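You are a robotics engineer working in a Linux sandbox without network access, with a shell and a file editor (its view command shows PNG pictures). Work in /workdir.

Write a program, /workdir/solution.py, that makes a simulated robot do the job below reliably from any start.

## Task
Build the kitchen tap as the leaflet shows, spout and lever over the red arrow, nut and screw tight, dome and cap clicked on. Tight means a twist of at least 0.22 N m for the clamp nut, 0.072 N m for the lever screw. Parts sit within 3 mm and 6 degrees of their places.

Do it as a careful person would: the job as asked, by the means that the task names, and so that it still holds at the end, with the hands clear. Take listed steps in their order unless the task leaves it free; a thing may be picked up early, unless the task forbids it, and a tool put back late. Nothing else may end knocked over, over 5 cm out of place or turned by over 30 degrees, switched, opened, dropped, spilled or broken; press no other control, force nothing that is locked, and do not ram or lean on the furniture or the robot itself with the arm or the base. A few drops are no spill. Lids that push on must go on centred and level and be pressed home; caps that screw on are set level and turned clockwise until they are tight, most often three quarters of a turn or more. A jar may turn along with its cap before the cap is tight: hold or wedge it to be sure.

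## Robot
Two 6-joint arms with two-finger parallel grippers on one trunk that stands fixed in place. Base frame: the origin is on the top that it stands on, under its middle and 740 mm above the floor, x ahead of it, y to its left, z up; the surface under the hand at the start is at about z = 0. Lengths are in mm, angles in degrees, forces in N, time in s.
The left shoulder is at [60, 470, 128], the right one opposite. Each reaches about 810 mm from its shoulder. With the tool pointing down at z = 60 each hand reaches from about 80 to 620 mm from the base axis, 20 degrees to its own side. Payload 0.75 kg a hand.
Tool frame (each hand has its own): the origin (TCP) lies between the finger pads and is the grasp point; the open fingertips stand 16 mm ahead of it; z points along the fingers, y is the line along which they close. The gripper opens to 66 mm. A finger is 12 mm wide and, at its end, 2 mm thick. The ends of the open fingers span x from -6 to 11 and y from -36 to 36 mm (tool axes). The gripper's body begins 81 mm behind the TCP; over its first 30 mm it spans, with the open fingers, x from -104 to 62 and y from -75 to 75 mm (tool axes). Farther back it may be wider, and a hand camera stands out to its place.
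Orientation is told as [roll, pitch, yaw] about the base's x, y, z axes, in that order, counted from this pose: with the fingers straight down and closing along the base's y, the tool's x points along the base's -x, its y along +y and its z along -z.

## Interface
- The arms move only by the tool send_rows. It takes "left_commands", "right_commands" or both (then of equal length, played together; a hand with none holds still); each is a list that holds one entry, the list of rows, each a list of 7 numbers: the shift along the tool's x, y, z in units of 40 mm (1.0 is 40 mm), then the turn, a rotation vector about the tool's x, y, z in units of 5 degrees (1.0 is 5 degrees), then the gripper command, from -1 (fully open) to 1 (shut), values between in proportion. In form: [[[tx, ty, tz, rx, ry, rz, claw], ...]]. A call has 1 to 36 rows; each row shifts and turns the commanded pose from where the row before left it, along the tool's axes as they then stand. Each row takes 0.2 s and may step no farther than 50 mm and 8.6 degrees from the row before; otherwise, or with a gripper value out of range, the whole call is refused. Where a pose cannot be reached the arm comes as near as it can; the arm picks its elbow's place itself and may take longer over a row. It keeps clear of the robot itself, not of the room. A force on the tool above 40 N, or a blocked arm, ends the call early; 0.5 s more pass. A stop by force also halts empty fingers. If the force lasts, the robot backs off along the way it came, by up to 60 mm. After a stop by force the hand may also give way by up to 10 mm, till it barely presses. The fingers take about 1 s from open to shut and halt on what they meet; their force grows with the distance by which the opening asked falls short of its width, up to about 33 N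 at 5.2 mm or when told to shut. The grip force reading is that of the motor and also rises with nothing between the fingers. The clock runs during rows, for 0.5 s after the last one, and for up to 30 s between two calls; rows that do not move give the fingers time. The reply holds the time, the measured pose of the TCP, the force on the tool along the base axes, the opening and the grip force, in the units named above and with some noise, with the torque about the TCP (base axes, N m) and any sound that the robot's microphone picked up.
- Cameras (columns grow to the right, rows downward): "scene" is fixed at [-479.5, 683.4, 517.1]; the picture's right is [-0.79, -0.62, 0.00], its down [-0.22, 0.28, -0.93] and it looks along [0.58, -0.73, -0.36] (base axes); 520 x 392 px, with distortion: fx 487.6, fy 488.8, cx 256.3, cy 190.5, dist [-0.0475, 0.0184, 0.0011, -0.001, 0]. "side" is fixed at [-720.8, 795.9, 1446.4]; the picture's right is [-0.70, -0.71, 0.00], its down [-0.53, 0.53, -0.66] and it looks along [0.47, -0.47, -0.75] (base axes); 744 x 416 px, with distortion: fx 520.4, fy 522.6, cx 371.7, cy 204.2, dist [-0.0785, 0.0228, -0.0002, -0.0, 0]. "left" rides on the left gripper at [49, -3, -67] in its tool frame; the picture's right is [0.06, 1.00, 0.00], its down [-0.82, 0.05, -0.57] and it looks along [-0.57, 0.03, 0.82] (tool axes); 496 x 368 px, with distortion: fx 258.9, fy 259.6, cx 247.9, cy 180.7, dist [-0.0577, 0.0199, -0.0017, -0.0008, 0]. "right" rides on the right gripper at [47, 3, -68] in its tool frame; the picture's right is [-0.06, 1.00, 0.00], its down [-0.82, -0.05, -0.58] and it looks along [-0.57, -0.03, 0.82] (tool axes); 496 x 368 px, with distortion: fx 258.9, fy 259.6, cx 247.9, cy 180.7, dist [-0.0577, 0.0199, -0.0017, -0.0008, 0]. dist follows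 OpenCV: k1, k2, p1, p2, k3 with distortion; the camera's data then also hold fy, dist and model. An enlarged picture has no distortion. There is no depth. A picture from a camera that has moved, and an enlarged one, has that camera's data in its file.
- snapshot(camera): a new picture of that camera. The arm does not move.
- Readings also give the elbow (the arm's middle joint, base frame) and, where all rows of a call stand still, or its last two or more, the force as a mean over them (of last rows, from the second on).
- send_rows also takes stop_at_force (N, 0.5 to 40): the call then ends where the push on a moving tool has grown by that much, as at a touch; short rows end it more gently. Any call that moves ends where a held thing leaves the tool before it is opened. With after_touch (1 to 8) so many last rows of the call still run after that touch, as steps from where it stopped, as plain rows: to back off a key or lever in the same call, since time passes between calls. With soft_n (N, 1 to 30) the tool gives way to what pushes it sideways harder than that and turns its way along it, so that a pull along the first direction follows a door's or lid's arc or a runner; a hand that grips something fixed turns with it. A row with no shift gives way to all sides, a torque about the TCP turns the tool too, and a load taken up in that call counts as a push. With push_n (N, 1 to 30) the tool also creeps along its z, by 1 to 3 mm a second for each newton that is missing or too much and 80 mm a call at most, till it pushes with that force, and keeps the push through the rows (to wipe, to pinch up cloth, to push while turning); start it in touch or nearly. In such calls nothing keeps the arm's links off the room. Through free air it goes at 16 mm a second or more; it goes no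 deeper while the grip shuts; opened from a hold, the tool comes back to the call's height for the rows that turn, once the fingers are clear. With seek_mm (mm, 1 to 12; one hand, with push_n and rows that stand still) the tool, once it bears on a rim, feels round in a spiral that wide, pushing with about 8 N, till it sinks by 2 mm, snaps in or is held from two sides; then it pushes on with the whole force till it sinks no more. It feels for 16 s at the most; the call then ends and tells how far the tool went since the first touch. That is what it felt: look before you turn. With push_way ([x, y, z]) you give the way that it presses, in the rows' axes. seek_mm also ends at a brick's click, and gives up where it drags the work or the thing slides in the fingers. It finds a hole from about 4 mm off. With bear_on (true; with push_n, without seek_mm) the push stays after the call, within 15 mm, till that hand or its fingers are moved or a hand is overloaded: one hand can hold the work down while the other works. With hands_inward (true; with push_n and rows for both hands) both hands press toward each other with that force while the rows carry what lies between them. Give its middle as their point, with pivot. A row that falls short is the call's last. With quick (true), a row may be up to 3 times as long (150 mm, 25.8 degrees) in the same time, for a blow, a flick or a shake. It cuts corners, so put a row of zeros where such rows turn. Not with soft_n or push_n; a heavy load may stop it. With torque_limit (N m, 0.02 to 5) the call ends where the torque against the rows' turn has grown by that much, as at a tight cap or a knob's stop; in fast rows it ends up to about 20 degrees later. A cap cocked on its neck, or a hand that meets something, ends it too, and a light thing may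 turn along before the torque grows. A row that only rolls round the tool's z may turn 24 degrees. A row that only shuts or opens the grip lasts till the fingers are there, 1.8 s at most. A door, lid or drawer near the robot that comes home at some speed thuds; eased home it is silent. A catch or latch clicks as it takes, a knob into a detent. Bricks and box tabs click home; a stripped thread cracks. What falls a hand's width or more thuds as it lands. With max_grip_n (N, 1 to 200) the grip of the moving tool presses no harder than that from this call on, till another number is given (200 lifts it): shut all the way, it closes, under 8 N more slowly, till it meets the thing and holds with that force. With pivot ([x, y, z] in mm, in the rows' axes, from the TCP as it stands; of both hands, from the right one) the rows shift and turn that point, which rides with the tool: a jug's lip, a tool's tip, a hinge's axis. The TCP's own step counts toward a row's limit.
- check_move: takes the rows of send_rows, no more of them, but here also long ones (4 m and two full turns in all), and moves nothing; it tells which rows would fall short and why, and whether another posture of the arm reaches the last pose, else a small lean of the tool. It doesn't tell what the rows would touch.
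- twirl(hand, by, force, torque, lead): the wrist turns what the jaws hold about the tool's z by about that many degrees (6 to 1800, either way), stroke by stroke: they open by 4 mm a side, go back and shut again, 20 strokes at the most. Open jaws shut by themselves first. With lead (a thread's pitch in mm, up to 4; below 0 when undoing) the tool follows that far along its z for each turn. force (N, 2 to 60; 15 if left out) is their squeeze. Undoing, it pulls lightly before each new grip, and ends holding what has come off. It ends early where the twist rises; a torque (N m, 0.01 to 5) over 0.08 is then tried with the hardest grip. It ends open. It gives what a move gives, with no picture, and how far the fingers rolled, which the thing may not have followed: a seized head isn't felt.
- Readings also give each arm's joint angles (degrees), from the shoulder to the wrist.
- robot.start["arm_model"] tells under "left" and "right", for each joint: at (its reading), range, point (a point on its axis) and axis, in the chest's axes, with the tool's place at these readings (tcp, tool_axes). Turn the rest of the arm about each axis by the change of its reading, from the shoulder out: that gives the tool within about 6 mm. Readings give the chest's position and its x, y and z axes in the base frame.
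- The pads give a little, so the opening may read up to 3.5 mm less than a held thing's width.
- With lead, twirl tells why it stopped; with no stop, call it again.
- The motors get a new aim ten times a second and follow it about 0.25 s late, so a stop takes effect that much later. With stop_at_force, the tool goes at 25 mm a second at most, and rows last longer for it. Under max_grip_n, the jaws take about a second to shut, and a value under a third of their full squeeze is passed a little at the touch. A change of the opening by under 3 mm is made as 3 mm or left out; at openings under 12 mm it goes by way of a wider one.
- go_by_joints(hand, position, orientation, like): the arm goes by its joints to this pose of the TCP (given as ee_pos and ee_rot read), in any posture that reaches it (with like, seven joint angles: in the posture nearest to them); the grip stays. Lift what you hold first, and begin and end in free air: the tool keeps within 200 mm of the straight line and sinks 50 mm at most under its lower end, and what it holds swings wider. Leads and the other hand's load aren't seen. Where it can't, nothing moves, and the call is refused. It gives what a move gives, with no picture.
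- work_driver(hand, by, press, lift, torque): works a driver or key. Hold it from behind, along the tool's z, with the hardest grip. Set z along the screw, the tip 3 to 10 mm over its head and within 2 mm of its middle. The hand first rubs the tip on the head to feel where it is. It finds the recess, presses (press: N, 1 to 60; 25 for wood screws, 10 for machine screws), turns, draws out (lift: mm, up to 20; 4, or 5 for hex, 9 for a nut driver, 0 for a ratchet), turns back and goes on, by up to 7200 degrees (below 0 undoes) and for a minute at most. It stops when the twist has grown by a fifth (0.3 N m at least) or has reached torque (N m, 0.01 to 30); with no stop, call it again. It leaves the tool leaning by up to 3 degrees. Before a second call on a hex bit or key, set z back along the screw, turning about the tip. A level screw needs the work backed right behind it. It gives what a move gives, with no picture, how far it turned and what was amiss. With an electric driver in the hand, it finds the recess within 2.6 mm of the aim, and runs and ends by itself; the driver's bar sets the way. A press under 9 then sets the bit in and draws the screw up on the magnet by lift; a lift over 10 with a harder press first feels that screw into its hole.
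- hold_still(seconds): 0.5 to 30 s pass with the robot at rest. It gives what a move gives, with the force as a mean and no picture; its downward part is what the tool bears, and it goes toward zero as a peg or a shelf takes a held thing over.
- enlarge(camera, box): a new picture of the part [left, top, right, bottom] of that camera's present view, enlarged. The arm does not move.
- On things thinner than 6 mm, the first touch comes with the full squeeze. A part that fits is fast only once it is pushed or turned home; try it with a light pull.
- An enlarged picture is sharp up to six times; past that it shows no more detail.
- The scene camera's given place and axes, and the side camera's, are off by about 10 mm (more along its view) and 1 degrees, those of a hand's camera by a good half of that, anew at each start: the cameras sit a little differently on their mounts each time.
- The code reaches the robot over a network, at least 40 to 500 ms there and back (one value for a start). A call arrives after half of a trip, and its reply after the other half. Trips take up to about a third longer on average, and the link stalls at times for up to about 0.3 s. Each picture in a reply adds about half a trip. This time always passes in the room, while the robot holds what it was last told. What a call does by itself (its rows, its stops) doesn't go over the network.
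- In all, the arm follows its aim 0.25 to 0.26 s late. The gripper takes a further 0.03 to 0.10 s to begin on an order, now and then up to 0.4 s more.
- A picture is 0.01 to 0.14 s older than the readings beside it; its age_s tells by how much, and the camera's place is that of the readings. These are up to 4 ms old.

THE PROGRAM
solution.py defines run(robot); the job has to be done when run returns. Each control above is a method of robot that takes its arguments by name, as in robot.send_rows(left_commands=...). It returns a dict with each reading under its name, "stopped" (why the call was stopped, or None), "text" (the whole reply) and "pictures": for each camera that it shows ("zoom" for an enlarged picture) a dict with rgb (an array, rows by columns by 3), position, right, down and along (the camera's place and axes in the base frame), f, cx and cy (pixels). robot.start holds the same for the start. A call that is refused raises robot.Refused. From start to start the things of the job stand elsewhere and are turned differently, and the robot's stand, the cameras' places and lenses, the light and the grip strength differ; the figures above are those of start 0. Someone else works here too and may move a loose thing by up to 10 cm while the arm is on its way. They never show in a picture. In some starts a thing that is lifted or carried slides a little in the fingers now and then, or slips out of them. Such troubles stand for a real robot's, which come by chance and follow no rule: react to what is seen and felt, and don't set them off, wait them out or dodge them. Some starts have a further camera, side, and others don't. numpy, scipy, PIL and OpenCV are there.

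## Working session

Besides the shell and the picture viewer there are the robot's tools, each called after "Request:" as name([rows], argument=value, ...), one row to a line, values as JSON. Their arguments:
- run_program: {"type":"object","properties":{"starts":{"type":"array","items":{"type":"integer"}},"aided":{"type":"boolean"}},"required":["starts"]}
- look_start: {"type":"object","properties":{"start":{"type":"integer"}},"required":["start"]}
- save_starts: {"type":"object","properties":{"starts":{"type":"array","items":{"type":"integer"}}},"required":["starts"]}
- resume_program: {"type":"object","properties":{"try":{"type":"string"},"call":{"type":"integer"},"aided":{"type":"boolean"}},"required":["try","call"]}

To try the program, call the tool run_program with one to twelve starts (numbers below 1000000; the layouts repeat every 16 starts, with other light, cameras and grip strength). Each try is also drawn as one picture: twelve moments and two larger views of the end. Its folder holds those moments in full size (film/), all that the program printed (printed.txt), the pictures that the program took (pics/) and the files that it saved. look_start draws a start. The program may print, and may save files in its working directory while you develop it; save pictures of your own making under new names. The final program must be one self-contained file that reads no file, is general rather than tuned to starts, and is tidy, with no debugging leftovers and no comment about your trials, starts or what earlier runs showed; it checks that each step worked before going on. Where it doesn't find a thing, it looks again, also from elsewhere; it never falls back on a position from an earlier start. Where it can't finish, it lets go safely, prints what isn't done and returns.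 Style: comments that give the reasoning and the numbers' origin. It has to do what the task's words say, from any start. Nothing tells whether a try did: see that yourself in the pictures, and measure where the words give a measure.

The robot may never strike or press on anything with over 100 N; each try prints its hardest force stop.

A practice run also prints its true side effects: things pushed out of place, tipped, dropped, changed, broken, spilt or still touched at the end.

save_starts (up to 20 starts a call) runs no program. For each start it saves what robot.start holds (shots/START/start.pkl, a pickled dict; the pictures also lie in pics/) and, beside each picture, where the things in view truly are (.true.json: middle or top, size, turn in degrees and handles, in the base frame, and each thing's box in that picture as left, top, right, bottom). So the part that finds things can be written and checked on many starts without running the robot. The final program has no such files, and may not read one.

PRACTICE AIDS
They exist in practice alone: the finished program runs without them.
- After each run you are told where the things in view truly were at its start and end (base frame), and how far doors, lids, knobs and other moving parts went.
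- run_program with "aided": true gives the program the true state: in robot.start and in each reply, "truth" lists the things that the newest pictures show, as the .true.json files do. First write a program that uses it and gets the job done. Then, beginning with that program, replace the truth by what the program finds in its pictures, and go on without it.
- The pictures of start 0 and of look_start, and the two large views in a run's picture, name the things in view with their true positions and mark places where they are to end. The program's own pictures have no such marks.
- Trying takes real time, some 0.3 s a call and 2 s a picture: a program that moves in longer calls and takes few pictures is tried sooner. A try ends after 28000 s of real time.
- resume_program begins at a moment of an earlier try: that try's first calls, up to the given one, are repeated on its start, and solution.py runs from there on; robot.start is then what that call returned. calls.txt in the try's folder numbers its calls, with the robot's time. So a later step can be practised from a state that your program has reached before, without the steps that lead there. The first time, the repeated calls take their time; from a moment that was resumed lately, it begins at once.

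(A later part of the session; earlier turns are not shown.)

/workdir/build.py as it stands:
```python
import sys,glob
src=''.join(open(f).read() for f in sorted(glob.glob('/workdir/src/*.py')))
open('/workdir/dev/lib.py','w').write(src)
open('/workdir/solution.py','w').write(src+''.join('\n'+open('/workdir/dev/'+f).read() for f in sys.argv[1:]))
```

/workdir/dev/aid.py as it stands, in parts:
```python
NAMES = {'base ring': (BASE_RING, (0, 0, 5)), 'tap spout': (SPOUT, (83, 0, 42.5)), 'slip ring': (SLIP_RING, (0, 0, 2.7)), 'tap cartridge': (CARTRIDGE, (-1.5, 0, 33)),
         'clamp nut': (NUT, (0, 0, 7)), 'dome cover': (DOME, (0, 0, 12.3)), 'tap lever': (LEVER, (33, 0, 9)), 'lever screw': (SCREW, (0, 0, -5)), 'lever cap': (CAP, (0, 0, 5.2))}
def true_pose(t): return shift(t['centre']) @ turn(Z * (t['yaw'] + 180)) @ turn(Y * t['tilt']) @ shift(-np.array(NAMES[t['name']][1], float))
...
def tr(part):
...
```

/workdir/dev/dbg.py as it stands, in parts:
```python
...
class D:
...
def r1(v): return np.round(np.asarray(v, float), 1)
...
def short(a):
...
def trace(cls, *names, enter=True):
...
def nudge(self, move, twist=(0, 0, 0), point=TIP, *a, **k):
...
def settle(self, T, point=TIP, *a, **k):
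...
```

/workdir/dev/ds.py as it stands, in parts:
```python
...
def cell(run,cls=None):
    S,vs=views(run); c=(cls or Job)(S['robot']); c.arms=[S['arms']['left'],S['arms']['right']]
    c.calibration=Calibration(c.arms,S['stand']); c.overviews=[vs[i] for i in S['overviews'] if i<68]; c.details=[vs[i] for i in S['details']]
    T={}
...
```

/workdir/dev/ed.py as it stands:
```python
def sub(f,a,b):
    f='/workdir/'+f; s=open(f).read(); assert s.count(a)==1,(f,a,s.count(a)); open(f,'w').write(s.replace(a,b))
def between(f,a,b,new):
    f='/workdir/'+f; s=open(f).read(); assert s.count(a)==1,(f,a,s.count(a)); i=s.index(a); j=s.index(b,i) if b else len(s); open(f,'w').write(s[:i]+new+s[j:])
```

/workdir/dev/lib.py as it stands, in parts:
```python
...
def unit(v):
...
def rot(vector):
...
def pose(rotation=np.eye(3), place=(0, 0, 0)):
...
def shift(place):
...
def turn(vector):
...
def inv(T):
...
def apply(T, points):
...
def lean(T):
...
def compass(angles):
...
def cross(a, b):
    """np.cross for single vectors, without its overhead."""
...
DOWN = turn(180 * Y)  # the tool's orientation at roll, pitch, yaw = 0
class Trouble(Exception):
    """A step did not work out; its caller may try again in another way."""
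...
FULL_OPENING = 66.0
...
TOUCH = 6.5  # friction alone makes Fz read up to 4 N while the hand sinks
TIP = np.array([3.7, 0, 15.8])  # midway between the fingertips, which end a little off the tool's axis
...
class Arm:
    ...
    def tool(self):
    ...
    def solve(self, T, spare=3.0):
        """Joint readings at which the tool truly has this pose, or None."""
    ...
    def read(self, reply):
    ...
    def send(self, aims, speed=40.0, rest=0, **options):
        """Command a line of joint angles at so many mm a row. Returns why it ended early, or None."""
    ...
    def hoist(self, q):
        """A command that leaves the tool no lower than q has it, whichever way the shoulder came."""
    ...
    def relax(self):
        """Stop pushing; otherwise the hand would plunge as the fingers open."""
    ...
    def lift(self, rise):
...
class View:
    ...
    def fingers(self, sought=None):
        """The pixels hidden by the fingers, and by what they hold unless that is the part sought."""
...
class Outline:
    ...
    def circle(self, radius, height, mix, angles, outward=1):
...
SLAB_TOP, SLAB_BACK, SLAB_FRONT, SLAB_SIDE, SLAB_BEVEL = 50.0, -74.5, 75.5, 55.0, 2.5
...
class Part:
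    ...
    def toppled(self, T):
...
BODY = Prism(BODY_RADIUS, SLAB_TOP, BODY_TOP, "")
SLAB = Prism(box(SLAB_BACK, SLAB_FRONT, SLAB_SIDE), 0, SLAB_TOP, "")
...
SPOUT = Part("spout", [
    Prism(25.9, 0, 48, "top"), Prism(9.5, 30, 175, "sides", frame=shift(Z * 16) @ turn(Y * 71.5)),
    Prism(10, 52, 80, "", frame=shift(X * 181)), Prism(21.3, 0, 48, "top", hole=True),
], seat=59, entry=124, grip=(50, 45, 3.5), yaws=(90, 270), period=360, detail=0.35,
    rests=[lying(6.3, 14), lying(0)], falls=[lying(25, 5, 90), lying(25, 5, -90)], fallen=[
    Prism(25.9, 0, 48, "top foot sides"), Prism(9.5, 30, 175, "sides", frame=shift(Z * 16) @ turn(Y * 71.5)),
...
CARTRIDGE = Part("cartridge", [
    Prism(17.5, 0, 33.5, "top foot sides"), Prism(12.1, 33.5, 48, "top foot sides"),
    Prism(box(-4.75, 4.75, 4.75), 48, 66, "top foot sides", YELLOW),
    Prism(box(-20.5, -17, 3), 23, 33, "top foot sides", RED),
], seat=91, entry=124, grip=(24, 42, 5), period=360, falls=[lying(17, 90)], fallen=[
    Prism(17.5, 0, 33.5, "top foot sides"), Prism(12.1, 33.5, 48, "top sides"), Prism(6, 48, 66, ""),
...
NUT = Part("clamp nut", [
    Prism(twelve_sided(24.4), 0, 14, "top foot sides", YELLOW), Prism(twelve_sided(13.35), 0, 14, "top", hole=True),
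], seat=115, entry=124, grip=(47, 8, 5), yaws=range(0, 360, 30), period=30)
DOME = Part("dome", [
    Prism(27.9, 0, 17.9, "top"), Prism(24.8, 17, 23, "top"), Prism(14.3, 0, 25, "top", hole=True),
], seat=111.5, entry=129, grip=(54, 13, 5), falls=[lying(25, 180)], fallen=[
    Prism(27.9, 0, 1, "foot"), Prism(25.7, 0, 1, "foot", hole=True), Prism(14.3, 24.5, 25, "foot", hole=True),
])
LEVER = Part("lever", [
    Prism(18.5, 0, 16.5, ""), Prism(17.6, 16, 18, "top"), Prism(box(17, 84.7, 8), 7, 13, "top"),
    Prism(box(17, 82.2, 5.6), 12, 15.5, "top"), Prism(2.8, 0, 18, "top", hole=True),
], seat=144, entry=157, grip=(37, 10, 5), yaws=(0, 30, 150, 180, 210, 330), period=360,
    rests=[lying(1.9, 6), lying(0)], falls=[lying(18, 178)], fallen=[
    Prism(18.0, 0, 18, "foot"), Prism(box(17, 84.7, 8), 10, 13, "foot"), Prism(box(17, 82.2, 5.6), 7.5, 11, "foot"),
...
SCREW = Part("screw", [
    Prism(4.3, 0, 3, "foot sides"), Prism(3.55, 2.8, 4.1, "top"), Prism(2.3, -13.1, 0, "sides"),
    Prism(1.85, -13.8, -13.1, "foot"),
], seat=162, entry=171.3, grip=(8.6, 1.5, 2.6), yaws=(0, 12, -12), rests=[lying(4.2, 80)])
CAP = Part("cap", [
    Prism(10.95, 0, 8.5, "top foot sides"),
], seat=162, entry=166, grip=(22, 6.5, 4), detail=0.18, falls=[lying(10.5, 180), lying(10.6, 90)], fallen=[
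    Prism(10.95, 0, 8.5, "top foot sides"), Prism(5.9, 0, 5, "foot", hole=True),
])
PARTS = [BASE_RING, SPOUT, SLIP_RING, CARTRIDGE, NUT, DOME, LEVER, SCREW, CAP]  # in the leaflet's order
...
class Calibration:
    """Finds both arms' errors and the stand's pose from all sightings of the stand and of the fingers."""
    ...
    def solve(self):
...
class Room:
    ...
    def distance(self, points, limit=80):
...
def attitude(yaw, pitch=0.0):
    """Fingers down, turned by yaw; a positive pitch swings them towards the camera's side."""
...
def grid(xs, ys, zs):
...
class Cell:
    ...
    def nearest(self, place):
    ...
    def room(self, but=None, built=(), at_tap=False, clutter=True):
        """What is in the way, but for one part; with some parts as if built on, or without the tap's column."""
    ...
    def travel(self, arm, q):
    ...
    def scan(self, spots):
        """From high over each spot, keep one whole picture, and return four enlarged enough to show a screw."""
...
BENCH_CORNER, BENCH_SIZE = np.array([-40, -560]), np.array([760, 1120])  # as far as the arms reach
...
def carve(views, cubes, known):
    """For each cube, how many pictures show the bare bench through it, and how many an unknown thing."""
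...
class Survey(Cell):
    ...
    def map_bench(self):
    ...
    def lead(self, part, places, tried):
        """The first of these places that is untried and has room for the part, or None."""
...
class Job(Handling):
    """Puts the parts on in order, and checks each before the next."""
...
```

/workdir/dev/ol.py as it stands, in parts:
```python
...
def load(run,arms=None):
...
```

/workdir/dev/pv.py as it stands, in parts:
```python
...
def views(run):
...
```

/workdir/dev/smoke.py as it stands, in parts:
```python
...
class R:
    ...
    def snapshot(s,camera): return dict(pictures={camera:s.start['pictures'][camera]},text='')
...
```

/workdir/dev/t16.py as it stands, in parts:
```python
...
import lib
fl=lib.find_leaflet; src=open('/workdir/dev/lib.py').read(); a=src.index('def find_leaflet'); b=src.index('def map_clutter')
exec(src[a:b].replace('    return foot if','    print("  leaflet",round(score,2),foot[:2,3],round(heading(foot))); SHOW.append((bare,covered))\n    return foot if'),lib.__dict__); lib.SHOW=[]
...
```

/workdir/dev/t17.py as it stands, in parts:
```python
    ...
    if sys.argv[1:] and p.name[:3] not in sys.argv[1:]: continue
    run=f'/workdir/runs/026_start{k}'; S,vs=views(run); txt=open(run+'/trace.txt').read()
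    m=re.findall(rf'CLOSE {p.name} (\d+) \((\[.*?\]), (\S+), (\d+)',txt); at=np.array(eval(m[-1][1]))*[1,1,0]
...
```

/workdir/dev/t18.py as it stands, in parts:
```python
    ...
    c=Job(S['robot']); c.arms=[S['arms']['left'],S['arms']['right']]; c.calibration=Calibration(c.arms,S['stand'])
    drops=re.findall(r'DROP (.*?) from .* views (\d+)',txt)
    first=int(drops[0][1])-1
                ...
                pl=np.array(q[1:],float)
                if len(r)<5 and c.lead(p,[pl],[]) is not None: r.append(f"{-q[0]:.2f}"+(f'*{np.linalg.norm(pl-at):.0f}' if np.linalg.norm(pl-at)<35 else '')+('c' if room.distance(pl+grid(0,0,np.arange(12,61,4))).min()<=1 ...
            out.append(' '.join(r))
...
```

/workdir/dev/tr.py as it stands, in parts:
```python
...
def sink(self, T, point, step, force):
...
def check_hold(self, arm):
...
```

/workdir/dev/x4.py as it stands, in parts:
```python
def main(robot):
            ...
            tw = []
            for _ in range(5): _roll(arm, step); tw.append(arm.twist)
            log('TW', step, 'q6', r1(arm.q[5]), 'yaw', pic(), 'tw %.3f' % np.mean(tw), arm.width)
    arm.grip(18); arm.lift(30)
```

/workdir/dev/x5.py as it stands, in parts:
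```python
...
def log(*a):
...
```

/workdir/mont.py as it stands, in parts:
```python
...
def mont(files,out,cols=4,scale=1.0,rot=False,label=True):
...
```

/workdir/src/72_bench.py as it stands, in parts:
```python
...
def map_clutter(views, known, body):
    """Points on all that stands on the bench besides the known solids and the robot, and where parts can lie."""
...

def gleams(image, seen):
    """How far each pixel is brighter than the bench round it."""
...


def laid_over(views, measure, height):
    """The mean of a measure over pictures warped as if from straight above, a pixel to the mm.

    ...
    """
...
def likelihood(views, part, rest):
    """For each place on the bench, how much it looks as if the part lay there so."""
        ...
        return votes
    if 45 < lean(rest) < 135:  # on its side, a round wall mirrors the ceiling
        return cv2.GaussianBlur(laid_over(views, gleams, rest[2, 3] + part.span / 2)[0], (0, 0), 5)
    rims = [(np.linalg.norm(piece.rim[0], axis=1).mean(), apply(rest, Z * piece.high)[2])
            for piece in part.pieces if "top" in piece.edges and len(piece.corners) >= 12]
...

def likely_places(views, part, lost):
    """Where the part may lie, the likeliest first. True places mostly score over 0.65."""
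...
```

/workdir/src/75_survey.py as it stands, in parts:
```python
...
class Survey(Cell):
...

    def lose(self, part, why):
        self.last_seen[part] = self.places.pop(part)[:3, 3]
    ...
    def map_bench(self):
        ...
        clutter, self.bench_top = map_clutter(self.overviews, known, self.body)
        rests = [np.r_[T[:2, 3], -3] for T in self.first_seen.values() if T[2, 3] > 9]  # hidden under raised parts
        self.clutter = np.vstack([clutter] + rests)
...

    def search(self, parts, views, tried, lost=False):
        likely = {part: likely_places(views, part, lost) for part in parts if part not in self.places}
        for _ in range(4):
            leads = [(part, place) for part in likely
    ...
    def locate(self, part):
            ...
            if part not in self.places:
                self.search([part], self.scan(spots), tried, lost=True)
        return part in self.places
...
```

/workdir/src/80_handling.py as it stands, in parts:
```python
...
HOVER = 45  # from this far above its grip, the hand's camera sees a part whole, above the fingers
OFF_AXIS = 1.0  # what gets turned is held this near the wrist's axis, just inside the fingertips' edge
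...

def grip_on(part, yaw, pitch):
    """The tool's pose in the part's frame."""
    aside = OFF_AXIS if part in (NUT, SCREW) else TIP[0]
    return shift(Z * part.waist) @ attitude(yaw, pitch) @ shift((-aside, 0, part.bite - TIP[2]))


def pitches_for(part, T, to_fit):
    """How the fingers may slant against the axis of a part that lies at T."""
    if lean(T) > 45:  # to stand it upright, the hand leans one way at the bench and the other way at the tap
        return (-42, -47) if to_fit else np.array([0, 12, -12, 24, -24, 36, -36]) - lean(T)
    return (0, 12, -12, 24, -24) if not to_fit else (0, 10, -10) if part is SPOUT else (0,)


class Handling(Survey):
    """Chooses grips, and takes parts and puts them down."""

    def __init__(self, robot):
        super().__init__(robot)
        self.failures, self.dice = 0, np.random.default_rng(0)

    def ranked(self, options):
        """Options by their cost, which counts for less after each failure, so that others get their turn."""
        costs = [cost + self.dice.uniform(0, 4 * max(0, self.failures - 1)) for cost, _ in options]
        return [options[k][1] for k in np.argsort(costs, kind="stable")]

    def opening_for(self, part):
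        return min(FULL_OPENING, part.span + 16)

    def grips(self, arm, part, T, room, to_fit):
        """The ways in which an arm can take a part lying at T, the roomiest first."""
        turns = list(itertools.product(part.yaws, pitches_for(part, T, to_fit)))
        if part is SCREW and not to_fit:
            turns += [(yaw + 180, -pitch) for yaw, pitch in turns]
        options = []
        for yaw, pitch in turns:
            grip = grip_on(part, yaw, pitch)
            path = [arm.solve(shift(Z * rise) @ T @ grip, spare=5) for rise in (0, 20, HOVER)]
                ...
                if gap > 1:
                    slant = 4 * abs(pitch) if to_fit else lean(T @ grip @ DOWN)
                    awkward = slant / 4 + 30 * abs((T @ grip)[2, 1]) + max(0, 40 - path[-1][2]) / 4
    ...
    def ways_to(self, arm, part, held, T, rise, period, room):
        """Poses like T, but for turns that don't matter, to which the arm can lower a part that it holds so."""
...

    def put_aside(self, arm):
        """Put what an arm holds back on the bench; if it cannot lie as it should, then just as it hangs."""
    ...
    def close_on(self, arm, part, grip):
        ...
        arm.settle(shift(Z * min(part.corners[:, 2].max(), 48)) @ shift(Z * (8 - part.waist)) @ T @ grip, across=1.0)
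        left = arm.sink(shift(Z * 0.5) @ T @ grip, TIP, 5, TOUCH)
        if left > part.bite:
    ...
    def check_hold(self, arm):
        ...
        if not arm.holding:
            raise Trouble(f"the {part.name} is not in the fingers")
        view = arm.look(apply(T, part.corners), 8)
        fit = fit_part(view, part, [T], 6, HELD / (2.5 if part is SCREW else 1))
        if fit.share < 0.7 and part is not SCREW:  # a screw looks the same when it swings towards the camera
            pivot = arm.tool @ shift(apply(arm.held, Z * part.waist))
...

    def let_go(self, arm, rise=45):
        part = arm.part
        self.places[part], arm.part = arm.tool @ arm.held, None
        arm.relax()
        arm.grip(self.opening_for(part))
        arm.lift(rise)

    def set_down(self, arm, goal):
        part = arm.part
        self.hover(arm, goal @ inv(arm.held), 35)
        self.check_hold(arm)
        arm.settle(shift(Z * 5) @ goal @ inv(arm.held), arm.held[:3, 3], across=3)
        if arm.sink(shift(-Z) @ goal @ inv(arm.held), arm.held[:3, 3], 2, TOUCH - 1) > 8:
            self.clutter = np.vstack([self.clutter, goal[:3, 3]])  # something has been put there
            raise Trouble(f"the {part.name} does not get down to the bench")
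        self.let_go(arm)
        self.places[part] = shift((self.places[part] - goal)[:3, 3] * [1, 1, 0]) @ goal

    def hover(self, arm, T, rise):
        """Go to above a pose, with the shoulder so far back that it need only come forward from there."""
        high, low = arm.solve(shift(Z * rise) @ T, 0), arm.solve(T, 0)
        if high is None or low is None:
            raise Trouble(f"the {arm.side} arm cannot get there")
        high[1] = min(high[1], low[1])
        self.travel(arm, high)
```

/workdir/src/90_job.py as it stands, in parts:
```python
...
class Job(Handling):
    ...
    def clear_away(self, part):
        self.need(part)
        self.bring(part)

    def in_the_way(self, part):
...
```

```bash
cd /workdir && export OMP_NUM_THREADS=1 && cat > dev/t19.py <<'E'
"""leads for dropped parts by carving"""
from ds import *
import re,lib,pickle,os
def strangers(c,views):
    floor=grid(*[np.arange(low,low+size,5) for low,size in zip(BENCH_CORNER,BENCH_SIZE)],12)
    known=[apply(T,s) for p,T in c.places.items() for s in p.solids]+[apply(c.stand,p.hull) for p in (SLAB,BODY)]
    through,stopped=carve(views,floor,known)
    new=((stopped>through)&(c.room().distance(floor)>18)).reshape(BENCH_SIZE//5)
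    return cv2.GaussianBlur(new*1.0,(0,0),2),floor.reshape(*new.shape,3),(stopped>through).reshape(new.shape),(through>0).reshape(new.shape)
ims=[]
for k in (2,4,7,9,10,12,13):
    run=f'/workdir/runs/026_start{k}'; S,vs=views(run); txt=open(run+'/trace.txt').read()
    c=Job(S['robot']); c.arms=[S['arms']['left'],S['arms']['right']]; c.calibration=Calibration(c.arms,S['stand'])
    drops=re.findall(r'DROP (.*?) from .* views (\d+)',txt)
    first=int(drops[0][1])-1
    T={}
    for v in vs[:first-3]: T.update(getattr(v,'truth',{}))
    c.places={p:true_pose(T[n]) for n,(p,_) in NAMES.items() if n in T}
    f=f'/tmp/map{k}.pkl'
    if not os.path.exists(f):
        c.overviews=[vs[i] for i in S['overviews'] if i<first]; c.map_bench(); pickle.dump((c.clutter,c.bench_top),open(f,'wb'))
    c.clutter,c.bench_top=pickle.load(open(f,'rb'))
    for name,i in drops:
        i=int(i); p=[q for q in PARTS if q.name==name][0]; n=[n for n,(q,_) in NAMES.items() if q is p][0]
        if not hasattr(vs[min(i+5,len(vs)-1)],'truth') or not hasattr(vs[i+1],'truth'): continue
        T=vs[i+5].truth; t=T[n]
        if t['tilt']<45: continue
        c.places={q:true_pose(T[m]) for m,(q,_) in NAMES.items() if m in T and q is not p}
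        at=np.array(t['centre'])*[1,1,0]
        if p in (SPOUT,LEVER): at=at-compass(t['yaw']+180)*(83 if p is SPOUT else 33)
        votes,floor,st,th=strangers(c,vs[i+1:i+5])
        pk=sorted([(-votes[tuple(a)],*floor[tuple(a)][:2],0) for a in np.argwhere((votes>0.1)&(votes==cv2.dilate(votes,np.ones((7,7)))))]); r=[]
        for q in pk:
            pl=np.array(q[1:],float)
            if len(r)<6 and c.lead(p,[pl],[]) is not None: r.append(f"{-q[0]:.2f}"+(f'*{np.linalg.norm(pl-at):.0f}' if np.linalg.norm(pl-at)<45 else ''))
        print(k,name,t['tilt'],'|',' '.join(r),flush=True)
        im=np.dstack([th*120,st*120,votes*255]).astype(np.uint8); im=cv2.resize(im,None,fx=2,fy=2,interpolation=0); cv2.circle(im,tuple(((at[:2]-BENCH_CORNER)/2.5).astype(int)[::-1]),14,(255,255,255),1); cv2.putText(im,f'{k} {name}',(3,290),0,.6,(255,255,255)); ims.append(im)
mont(ims[:16],'v/a.png',4,0.75)
E
python3 dev/t19.py
```

```text
2 cap 180 | 0.44*2 0.16 0.13 0.11 0.11
2 lever 178 | 0.82*3
2 cartridge 90 | 0.94 0.90*13 0.20 0.11
2 spout 90 | 0.86*27 0.74 0.70 0.26 0.14
4 cap 180 | 0.93 0.33*10 0.27 0.18 0.16 0.15
7 cap 180 | 0.44*5 0.28 0.27 0.14 0.14 0.12
9 cap 180 | 0.97 0.39*5 0.14 0.13 0.11 0.10
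9 lever 90 | 0.52*7 0.35 0.23 0.16 0.13 0.13
9 cartridge 90 | 0.20 0.17 0.16 0.16 0.11
9 spout 90 | 0.97*11 0.76 0.73 0.17 0.13 0.11
10 dome 180 | 0.91 0.74*18 0.16 0.11
10 lever 178 | 0.17 0.16 0.13 0.11
10 cartridge 90 | 0.93*13 0.24 0.14 0.13 0.11 0.11
12 cap 180 | 0.42*4 0.42*1 0.32
12 clamp nut 180 | 0.64*17 0.15 0.14 0.14 0.11
13 dome 180 | 0.69*21 0.32 0.11
13 cartridge 90 | 0.99 0.91*3 0.14 0.13 0.12 0.11
```

View /workdir/v/a.png

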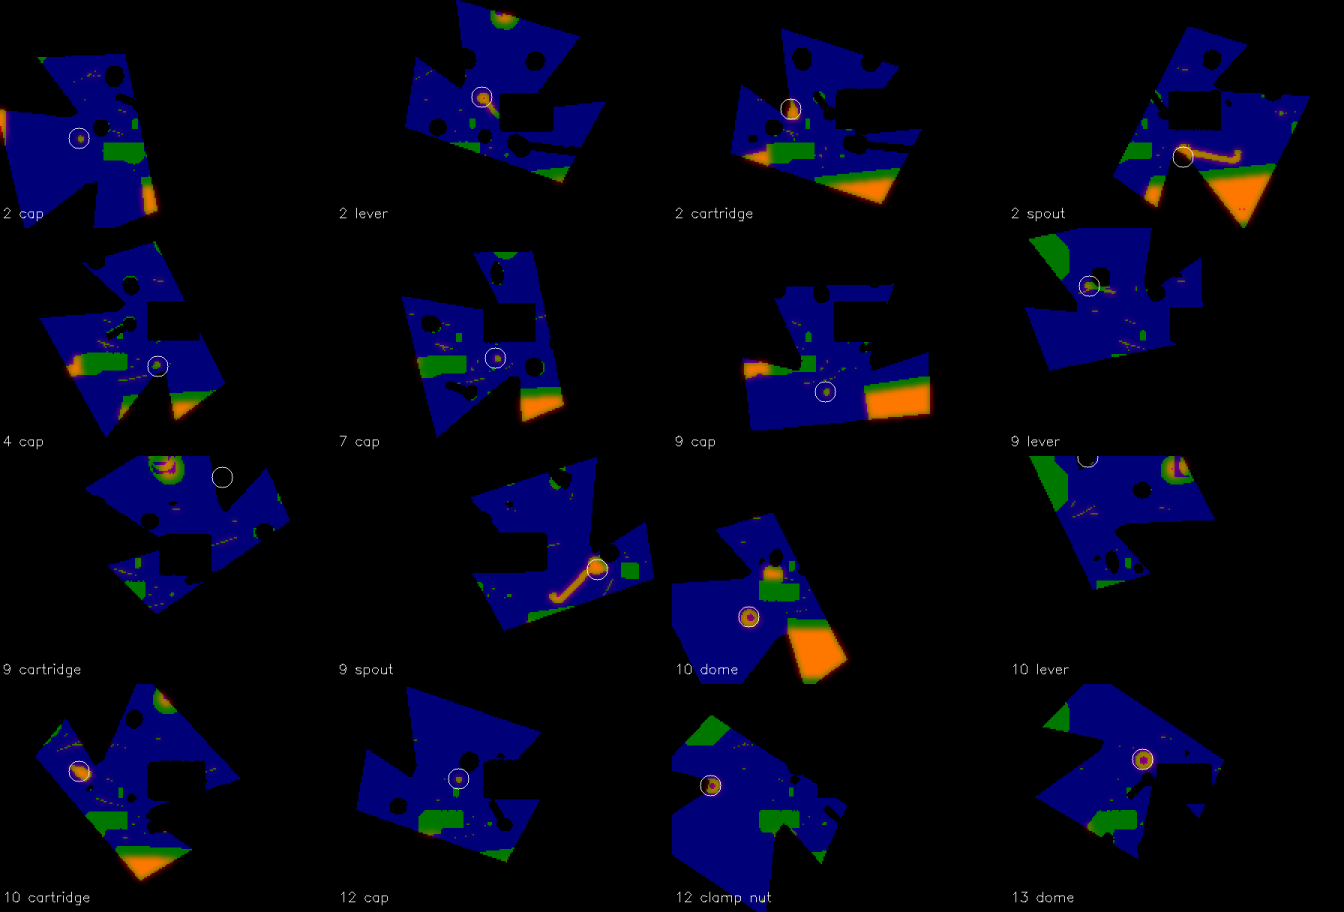

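```bash
cd /workdir && export OMP_NUM_THREADS=1 && python3 - <<'E'
import sys; sys.path.insert(0,'/workdir/dev')
from ed import *
f='src/72_bench.py'
between(f,'def gleams(','def laid_over','')
between(f,'    if 45 < lean(rest) < 135:','    rims = [','')
between(f,'def likely_places',None,'''def likely_places(views, part, levels):
    """Scores and places where the part may lie. True places mostly score over 0.65."""
    for level, rest in itertools.product(levels, part.rests):
        votes = likelihood(views, part, shift(Z * level) @ rest)
        for at in np.argwhere((votes > 0.4) & (votes == cv2.dilate(votes, np.ones((21, 21))))):
            yield votes[tuple(at)], np.r_[BENCH_CORNER + at, level]


def changed_places(views, known, room):
    """Scores and places where the bench was bare, but no longer is."""
    floor = grid(*[np.arange(low, low + size, 5) for low, size in zip(BENCH_CORNER, BENCH_SIZE)], 12)
    through, stopped = carve(views, floor, known)
    votes = cv2.GaussianBlur(((stopped > through) & (room.distance(floor) > 18)).reshape(BENCH_SIZE // 5) * 0.65, (0, 0), 2)
    for at in np.flatnonzero((votes > 0.18) & (votes == cv2.dilate(votes, np.ones((7, 7))))):  # the cap gives 0.25
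        yield votes.flat[at], floor[at] * [1, 1, 0]
''')
f='src/75_survey.py'
between(f,'    def lose(self','        rests = [np.r_','''    def forget(self, part):
        self.last_seen[part] = self.places.pop(part)[:3, 3]

    def lose(self, part, why):
        self.forget(part)
        raise Trouble(f"the {part.name} {why}")

    def solids(self, places):
        return ([apply(T, solid) for part, T in places.items() for solid in part.solids]
                + [apply(self.stand, piece.hull) for piece in (SLAB, BODY)])

    def map_bench(self):
        self.first_seen = self.places | self.first_seen
        clutter, self.bench_top = map_clutter(self.overviews, self.solids(self.first_seen), self.body)
''')
between(f,'    def search(self','        for _ in range(4):','''    def search(self, parts, views, tried):
        likely = {}
        for part in (part for part in parts if part not in self.places):
            scored = list(likely_places(views, part, (0, SLAB_TOP) if part in self.first_seen else (0,)))
            if part in self.first_seen and part.falls:
                scored += changed_places(views, self.solids(self.places), self.room())
            likely[part] = [place for _, place in sorted(scored, key=lambda item: -item[0])]
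''')
sub(f,'self.scan(spots), tried, lost=True)','self.scan(spots), tried)')
E
grep -n "first_seen" src/*.py
```

```text
src/75_survey.py:139:        self.first_seen = {}
src/75_survey.py:162:        self.first_seen = self.places | self.first_seen
src/75_survey.py:163:        clutter, self.bench_top = map_clutter(self.overviews, self.solids(self.first_seen), self.body)
src/75_survey.py:164:        rests = [np.r_[T[:2, 3], -3] for T in self.first_seen.values() if T[2, 3] > 9]  # hidden under raised parts
src/75_survey.py:188:                part, T = identify(view, place, loose, sought if sought in self.first_seen else None) or (None, None)
src/75_survey.py:200:            scored = list(likely_places(views, part, (0, SLAB_TOP) if part in self.first_seen else (0,)))
src/75_survey.py:201:            if part in self.first_seen and part.falls:
src/75_survey.py:212:        if self.places.keys() - self.first_seen.keys() - {SCREW}:
```

```bash
cd /workdir && export OMP_NUM_THREADS=1 && python3 - <<'E'
import sys; sys.path.insert(0,'/workdir/dev')
from ed import *
f='src/75_survey.py'
sub(f,'def search(self, parts, views, tried):','def search(self, parts, views, tried, levels=(0,)):')
sub(f,'(0, SLAB_TOP) if part in self.first_seen else (0,)))','levels))')
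sub(f,'self.scan(spots), tried)','self.scan(spots), tried, (0, SLAB_TOP))')

f='src/80_handling.py'
between(f,'def grip_on','class Handling','''def grip_on(part, yaw, pitch):
    """The tool's pose in the part's frame. What lies on its head is taken nearer to its foot."""
    aside, waist = OFF_AXIS if part in (NUT, SCREW) else TIP[0], part.waist * (0.65 if abs(pitch) > 120 else 1)
    return shift(Z * waist) @ attitude(yaw, pitch) @ shift((-aside, 0, part.bite - TIP[2]))


def turns_for(part, T, to_fit):
    """How the fingers may be turned about the axis of a part that lies at T, and slant against it.

    To stand a part up, the hand leans one way as it takes it, and the other way as it puts it down.
    """
    if part is SCREW:
        pitches = (-42, -47) if to_fit else np.array([0, 12, -12, 24, -24, 36, -36]) - lean(T)
        turns = list(itertools.product(part.yaws, pitches))
        return turns + [(yaw + 180, -pitch) for yaw, pitch in turns if not to_fit]
    if part.toppled(T):
        turns = [(yaw, side * (lean(T) - slant)) for yaw in part.yaws for side in (1, -1) for slant in range(20, 60, 5)]
        return [(yaw, pitch) for yaw, pitch in turns if not to_fit and abs((T @ attitude(yaw))[2, 1]) < 0.2
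                and (part is not LEVER or attitude(yaw, pitch)[0, 2] < 0)]  # its bar has to swing up
    pitches = (0, 12, -12, 24, -24) if not to_fit else (0, 10, -10) if part is SPOUT else (0,)
    return list(itertools.product(part.yaws, pitches))


def slant_of(held):
    return lean(DOWN @ held)


''')
between(f,'        turns = list(itertools.product(part.yaws, pitches_for','            grip = grip_on(part, yaw, pitch)','''        options = []
        for yaw, pitch in turns_for(part, T, to_fit):
''')
sub(f,'slant = 4 * abs(pitch) if to_fit else','slant = 4 * abs(pitch) if to_fit or part.toppled(T) else')
between(f,'    def put_aside','        left = arm.sink(shift(Z * 0.5)','''    def any_place(self, arm, part):
        """Where a part can be put down at all: as it should lie, or as near to that as the hand can lean."""
        room, rest = self.room(), part.rests[0]
        hangings = sorted((pose((attitude(0, pitch) @ arm.held)[:3, :3]) for pitch in range(-60, 61, 4)),
                          key=lambda T: abs(lean(T) - lean(rest)))
        for T in [rest] + [shift(-Z * apply(T, part.corners)[:, 2].min()) @ T for T in hangings]:
            for spot in itertools.islice(self.free_spots(arm, room, room), 25):
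                for goal in self.ways_to(arm, part, arm.held, shift(spot) @ T, HOVER, 0, room):
                    return goal
        raise Trouble(f"there is no place to put the {part.name} down")

    def put_aside(self, arm):
        goal = self.staging_place(arm, arm.part, arm.held)
        self.set_down(arm, self.any_place(arm, arm.part) if goal is None else goal)

    def bring(self, part):
        """Move a part to where the fitting arm can take it in the way that it has to go on."""
        T, room = self.places[part], self.room(part)
        ways = [(arm, grip) for arm in self.nearest(T[:3, 3]) for grip in self.grips(arm, part, T, room, False)[:8]]
        if not ways:
            raise Trouble(f"the {part.name} lies where neither hand can take it")
        arm, grip = next((way for way in ways if self.staging_place(way[0], part, inv(way[1])) is not None), ways[0])
        self.take(arm, part, grip)
        self.put_aside(arm)

    def close_on(self, arm, part, grip):
        """Come down round a part from above it and shut the fingers."""
        T = self.places[part]
        over_waist = part.span / 2 if lean(T) > 45 else min(part.corners[:, 2].max(), 48) - part.waist
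        arm.settle(shift(Z * (over_waist + 8)) @ T @ grip, across=1.0)
''')
sub(f,'''            raise Trouble(f"the {part.name} is not in the fingers")
''','''            raise Trouble(f"the {part.name} is not in the fingers")
        if slant_of(arm.held) > 33 and part is not SCREW:  # chrome shows few edges from the side
            return False
''')
between(f,'    def let_go','    def hover','''    def let_go(self, arm, rise=45):
        part = arm.part
        self.places[part], arm.part = arm.tool @ arm.held, None
        arm.relax()
        arm.grip(self.opening_for(part), max_grip_n=200)
        arm.lift(rise)

    def roll_over(self, arm):
        """Tip a part that stands on its rim over onto its foot, letting it pivot between the fingertips."""
        part, T = arm.part, arm.tool @ arm.held
        axis, pads = unit(cross(T[:3, 2], Z)), TIP - Z * part.bite / 2
        rim = T[:3, 3] + cross(T[:3, 2], axis) * part.span / 2
        start, step = apply(arm.tool, pads), min(15, 300 / part.span)
        arm.grip(0, max_grip_n=4)
        for angle in np.arange(step, lean(T) - 25, step):
            goal = rim + rot(axis * angle) @ (start - rim) - Z * 0.5
            arm.nudge((goal - apply(arm.tool, pads)).clip(-4, 4), point=pads)

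    def set_down(self, arm, goal):
        part = arm.part
        self.hover(arm, goal @ inv(arm.held), 35)
        self.check_hold(arm)
        arm.settle(shift(Z * 5) @ goal @ inv(arm.held), arm.held[:3, 3], across=3)
        if arm.sink(shift(-Z) @ goal @ inv(arm.held), arm.held[:3, 3], 2, TOUCH - 1) > 8:
            self.clutter = np.vstack([self.clutter, goal[:3, 3]])  # something has been put there
            raise Trouble(f"the {part.name} does not get down to the bench")
        if part.toppled(goal):
            self.roll_over(arm)
        self.let_go(arm)
        self.places[part] = shift((self.places[part] - goal)[:3, 3] * [1, 1, 0]) @ goal
        if abs(lean(goal) - lean(part.rests[0])) > 10:  # it has yet to be seen how it came to lie
            self.forget(part)

''')
f='src/90_job.py'
sub(f,'''        self.need(part)
        for _ in range(3):
            grip =''','''        for _ in range(5):
            self.need(part)
            grip =''')
E
cat > dev/x8.py <<'E'
trace(Job, 'roll_over', 'any_place')
def main(robot):
    c = Job(robot)
    c.persist(c.get_bearings, tries=2); c.persist(c.survey, tries=3)
    c.persist(c.calibrate, c.fitter, (170, 200), (-30, -12, 6, 24), 4)
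    for part in (CAP, DOME, LEVER, CARTRIDGE, SPOUT):
        def drop():
            c.need(part); T, room = c.places[part], c.room(part)
            arm, grip = next(((arm, g) for arm in c.nearest(T[:3, 3]) for g in c.grips(arm, part, T, room, False)), (None, None))
            if arm is None: raise Trouble('no grip')
            c.take(arm, part, grip); room = c.room()
            goal = next(g for s in c.free_spots(arm, room, room) for g in c.ways_to(arm, part, arm.held, shift(s + Z * 130), 10, 0, room))
            c.travel(arm, arm.solve(goal @ inv(arm.held)))
            q = arm.solve(shift(Y * 40) @ arm.tool)
            arm.part, arm.opening = None, FULL_OPENING
            arm.send([arm.hoist(q)] if q is not None else [], 28, rest=4)
            c.last_seen[part] = arm.tool[:3, 3]
            robot.snapshot(camera='scene'); D.views.append(dict(side='scene', clock=D.clock))
            log('DROP', part.name, 'from', r1(arm.tool[:3, 3]), tr(part), f'#{D.calls}')
        def again():
            for _ in range(5):
                c.need(part)
                if not part.toppled(c.places[part]): return
                c.bring(part)
            raise Trouble('still toppled')
        for _ in range(2):
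            c.try_to(drop, tries=3); tilt = tr(part)[2]
            c.try_to(again, tries=4)
            robot.snapshot(camera='scene'); D.views.append(dict(side='scene', clock=D.clock))
            log('RIGHTED', part.name, tilt, tr(part), short(c.places.get(part)))
            if tilt > 45 or D.clock > 1500: break
    log('FINAL', c.faults)
E
python3 build.py dbg.py aid.py tr.py x5.py x8.py && python3 dev/smoke.py 0 | tail -3
cat > dev/t20.py <<'E'
"""plan righting offline"""
from ds import *
import re,lib,pickle,os,time
for k in (2,9,10):
    run=f'/workdir/runs/026_start{k}'; S,vs=views(run)
    c=Job(S['robot']); c.arms=[S['arms']['left'],S['arms']['right']]; c.calibration=Calibration(c.arms,S['stand'])
    T={}
    for v in vs[:80]: T.update(getattr(v,'truth',{}))
    P={p:true_pose(T[n]) for n,(p,_) in NAMES.items() if n in T}
    c.clutter,c.bench_top=pickle.load(open(f'/tmp/map{k}.pkl','rb'))
    for p in PARTS:
      for fall in p.falls:
        t=time.time(); c.places=dict(P); c.places.pop(p); room=c.room(); spot=next(c.free_spots(c.fitter,room,room)); T=c.places[p]=shift(spot)@turn(Z*np.random.uniform(0,360))@fall
        ways=[(arm,g) for arm in c.nearest(spot) for g in c.grips(arm,p,T,room,False)[:8]]
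        if not ways: print(k,p.name,lean(fall),'none'); continue
        arm,g=next((w for w in ways if c.staging_place(w[0],p,inv(w[1])) is not None),ways[0]); c.places.pop(p); arm.held=inv(g)
        goal=c.staging_place(arm,p,arm.held); goal=c.any_place(arm,p) if goal is None else goal
        print(k,p.name,round(lean(fall)),len(ways),arm.side,'slant',round(lean(T@g@DOWN)),'goal lean',round(lean(goal)),'hand',round(lean(goal@g@DOWN)),goal[:3,3].round(),f'{time.time()-t:.1f}s')
E
python3 dev/t20.py
```

```text
CRASH ^^^^^^^^^^^^^^^^^^^^^^^^^^^^^^^
TypeError: <lambda>() takes 3 positional arguments but 4 were given

2 spout 90 9 right slant 40 goal lean 14 hand 51 [160.   0.   6.] 0.7s
2 spout 90.0 none
2 cartridge 90 15 left slant 40 goal lean 0 hand 50 [200.  20.   0.] 0.5s
2 dome 180 16 left slant 50 goal lean 82 hand 48 [200.  20.  28.] 6.3s
2 lever 178 10 left slant 29 goal lean 109 hand 44 [200.  20.  23.] 5.9s
2 cap 180 16 left slant 50 goal lean 90 hand 40 [200.  20.  11.] 9.2s
2 cap 90 11 left slant 30 goal lean 12 hand 48 [200.  20.   2.] 9.3s
9 spout 90 8 left slant 50 goal lean 14 hand 42 [280. 210.   6.] 0.3s
9 spout 90 8 left slant 55 goal lean 14 hand 37 [280. 210.   6.] 0.3s
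9 cartridge 90.0 none
9 dome 180 9 left slant 50 goal lean 82 hand 48 [230. 210.  28.] 5.6s
9 lever 178 8 left slant 49 goal lean 89 hand 44 [230. 210.  18.] 6.0s
9 cap 180 10 left slant 50 goal lean 90 hand 40 [230. 210.  11.] 10.1s
9 cap 90 5 left slant 30 goal lean 20 hand 40 [230. 210.   4.] 8.8s
10 spout 90.0 none
10 spout 90 13 left slant 25 goal lean 14 hand 66 [280. 160.   6.] 1.2s
10 cartridge 90.0 none
10 dome 180 16 left slant 35 goal lean 97 hand 48 [280. 160.  30.] 9.0s
10 lever 178 16 left slant 29 goal lean 109 hand 44 [280. 160.  23.] 7.1s
10 cap 180 16 left slant 40 goal lean 100 hand 40 [150.  10.  12.] 11.1s
10 cap 90 4 left slant 20 goal lean 30 hand 40 [150.  10.   5.] 8.6s
```

```bash
cd /workdir && export OMP_NUM_THREADS=1 && grep -n lambda dev/smoke.py; python3 - <<'E'
import sys; sys.path.insert(0,'/workdir/dev')
from ed import *
f='src/80_handling.py'
sub(f,'for slant in range(20, 60, 5)]','for slant in range(-10, 60, 5)]')
sub(f,'range(-60, 61, 4)','range(-68, 69, 4)')
sub(f,'''        if part.toppled(goal):
            self.roll_over(arm)''','''        if lean(goal) > 30 and part is not SCREW:
            self.roll_over(arm)''')
sub(f,'np.arange(step, lean(T) - 25, step)','np.arange(step, lean(T) - 20, step)')
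sub(f,'''        arm, grip = next((way for way in ways if self.staging_place(way[0], part, inv(way[1])) is not None), ways[0])
''','''        staged = (way for way in ways if self.staging_place(way[0], part, inv(way[1])) is not None)
        arm, grip = next(staged, min(ways, key=lambda way: slant_of(way[1])))
''')
E
python3 build.py; python3 dev/t20.py
```

```text
36:G['spot_stand']=lambda v:S; Calibration.add_stand=Calibration.add_fingers=lambda *a:True
37:G['_fit_part']=lambda v,p,g,*a,**k:Fit(g[0],1.,50,np.eye(6))
38:Job.feel_screw=lambda s,f=Job.feel_screw:(s.fitter.__setattr__('sink',lambda *a:3.2),f(s),s.fitter.__delattr__('sink'))[1]
42:G['identify']=lambda v,pl,parts:min(((p,TP[p]) for p in parts),key=lambda i:np.linalg.norm((apply(i[1],i[0].mark)-pl)[:2]))
43:G['_wh']=lambda v,p,T:T; G['_fl']=lambda v,p,g:Fit(g[0],1.,50,np.eye(6)); N=[0]
2 spout 90 4 left slant 11 goal lean 32 hand 68 [360. 210.  14.] 1.4s
2 spout 90 16 left slant 35 goal lean 14 hand 56 [200.  20.   6.] 0.4s
2 cartridge 90 16 left slant 5 goal lean 17 hand 68 [360. 210.   5.] 4.1s
2 dome 180 16 left slant 50 goal lean 82 hand 48 [200.  20.  28.] 9.1s
2 lever 178 16 left slant 49 goal lean 89 hand 44 [200.  20.  18.] 7.9s
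2 cap 180 16 left slant 50 goal lean 90 hand 40 [200.  20.  11.] 12.4s
2 cap 90 16 left slant 40 goal lean 10 hand 40 [200.  20.   2.] 10.4s
9 spout 90 2 left slant 11 goal lean 44 hand 56 [280. 210.  18.] 3.6s
9 spout 90 8 left slant 55 goal lean 14 hand 37 [280. 210.   6.] 0.4s
9 cartridge 90 16 left slant 40 goal lean 0 hand 50 [150. 100.   0.] 0.5s
9 dome 180 8 left slant 50 goal lean 82 hand 48 [230. 210.  28.] 7.8s
9 lever 178 8 left slant 44 goal lean 82 hand 56 [230. 210.  18.] 4.3s
9 cap 180 8 left slant 50 goal lean 90 hand 40 [230. 210.  11.] 9.3s
9 cap 90 8 left slant 20 goal lean 22 hand 48 [230. 210.   4.] 7.9s
10 spout 90 16 left slant 11 goal lean 24 hand 56 [150.  50.  11.] 6.2s
10 spout 90 16 left slant 7 goal lean 29 hand 56 [150.  50.  13.] 6.9s
10 cartridge 90 16 left slant 10 goal lean 28 hand 52 [150.  50.   8.] 8.4s
10 dome 180 16 left slant 40 goal lean 92 hand 48 [280. 160.  29.] 12.1s
10 lever 178 16 left slant 39 goal lean 99 hand 44 [280. 160.  21.] 8.1s
10 cap 180 16 left slant 40 goal lean 100 hand 40 [150.  10.  12.] 13.8s
10 cap 90 12 left slant 20 goal lean 30 hand 40 [150.  10.   5.] 13.0s
```

```bash
cd /workdir && export OMP_NUM_THREADS=1 && sed -i "s/G\['identify'\]=lambda v,pl,parts:/G['identify']=lambda v,pl,parts,lost=None:/" dev/smoke.py && python3 build.py dbg.py aid.py tr.py x5.py && python3 dev/smoke.py 0 | tail -3; python3 build.py dbg.py aid.py tr.py x5.py x8.py
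```

```text
1354.2  cpu 80
The tap is built.
```

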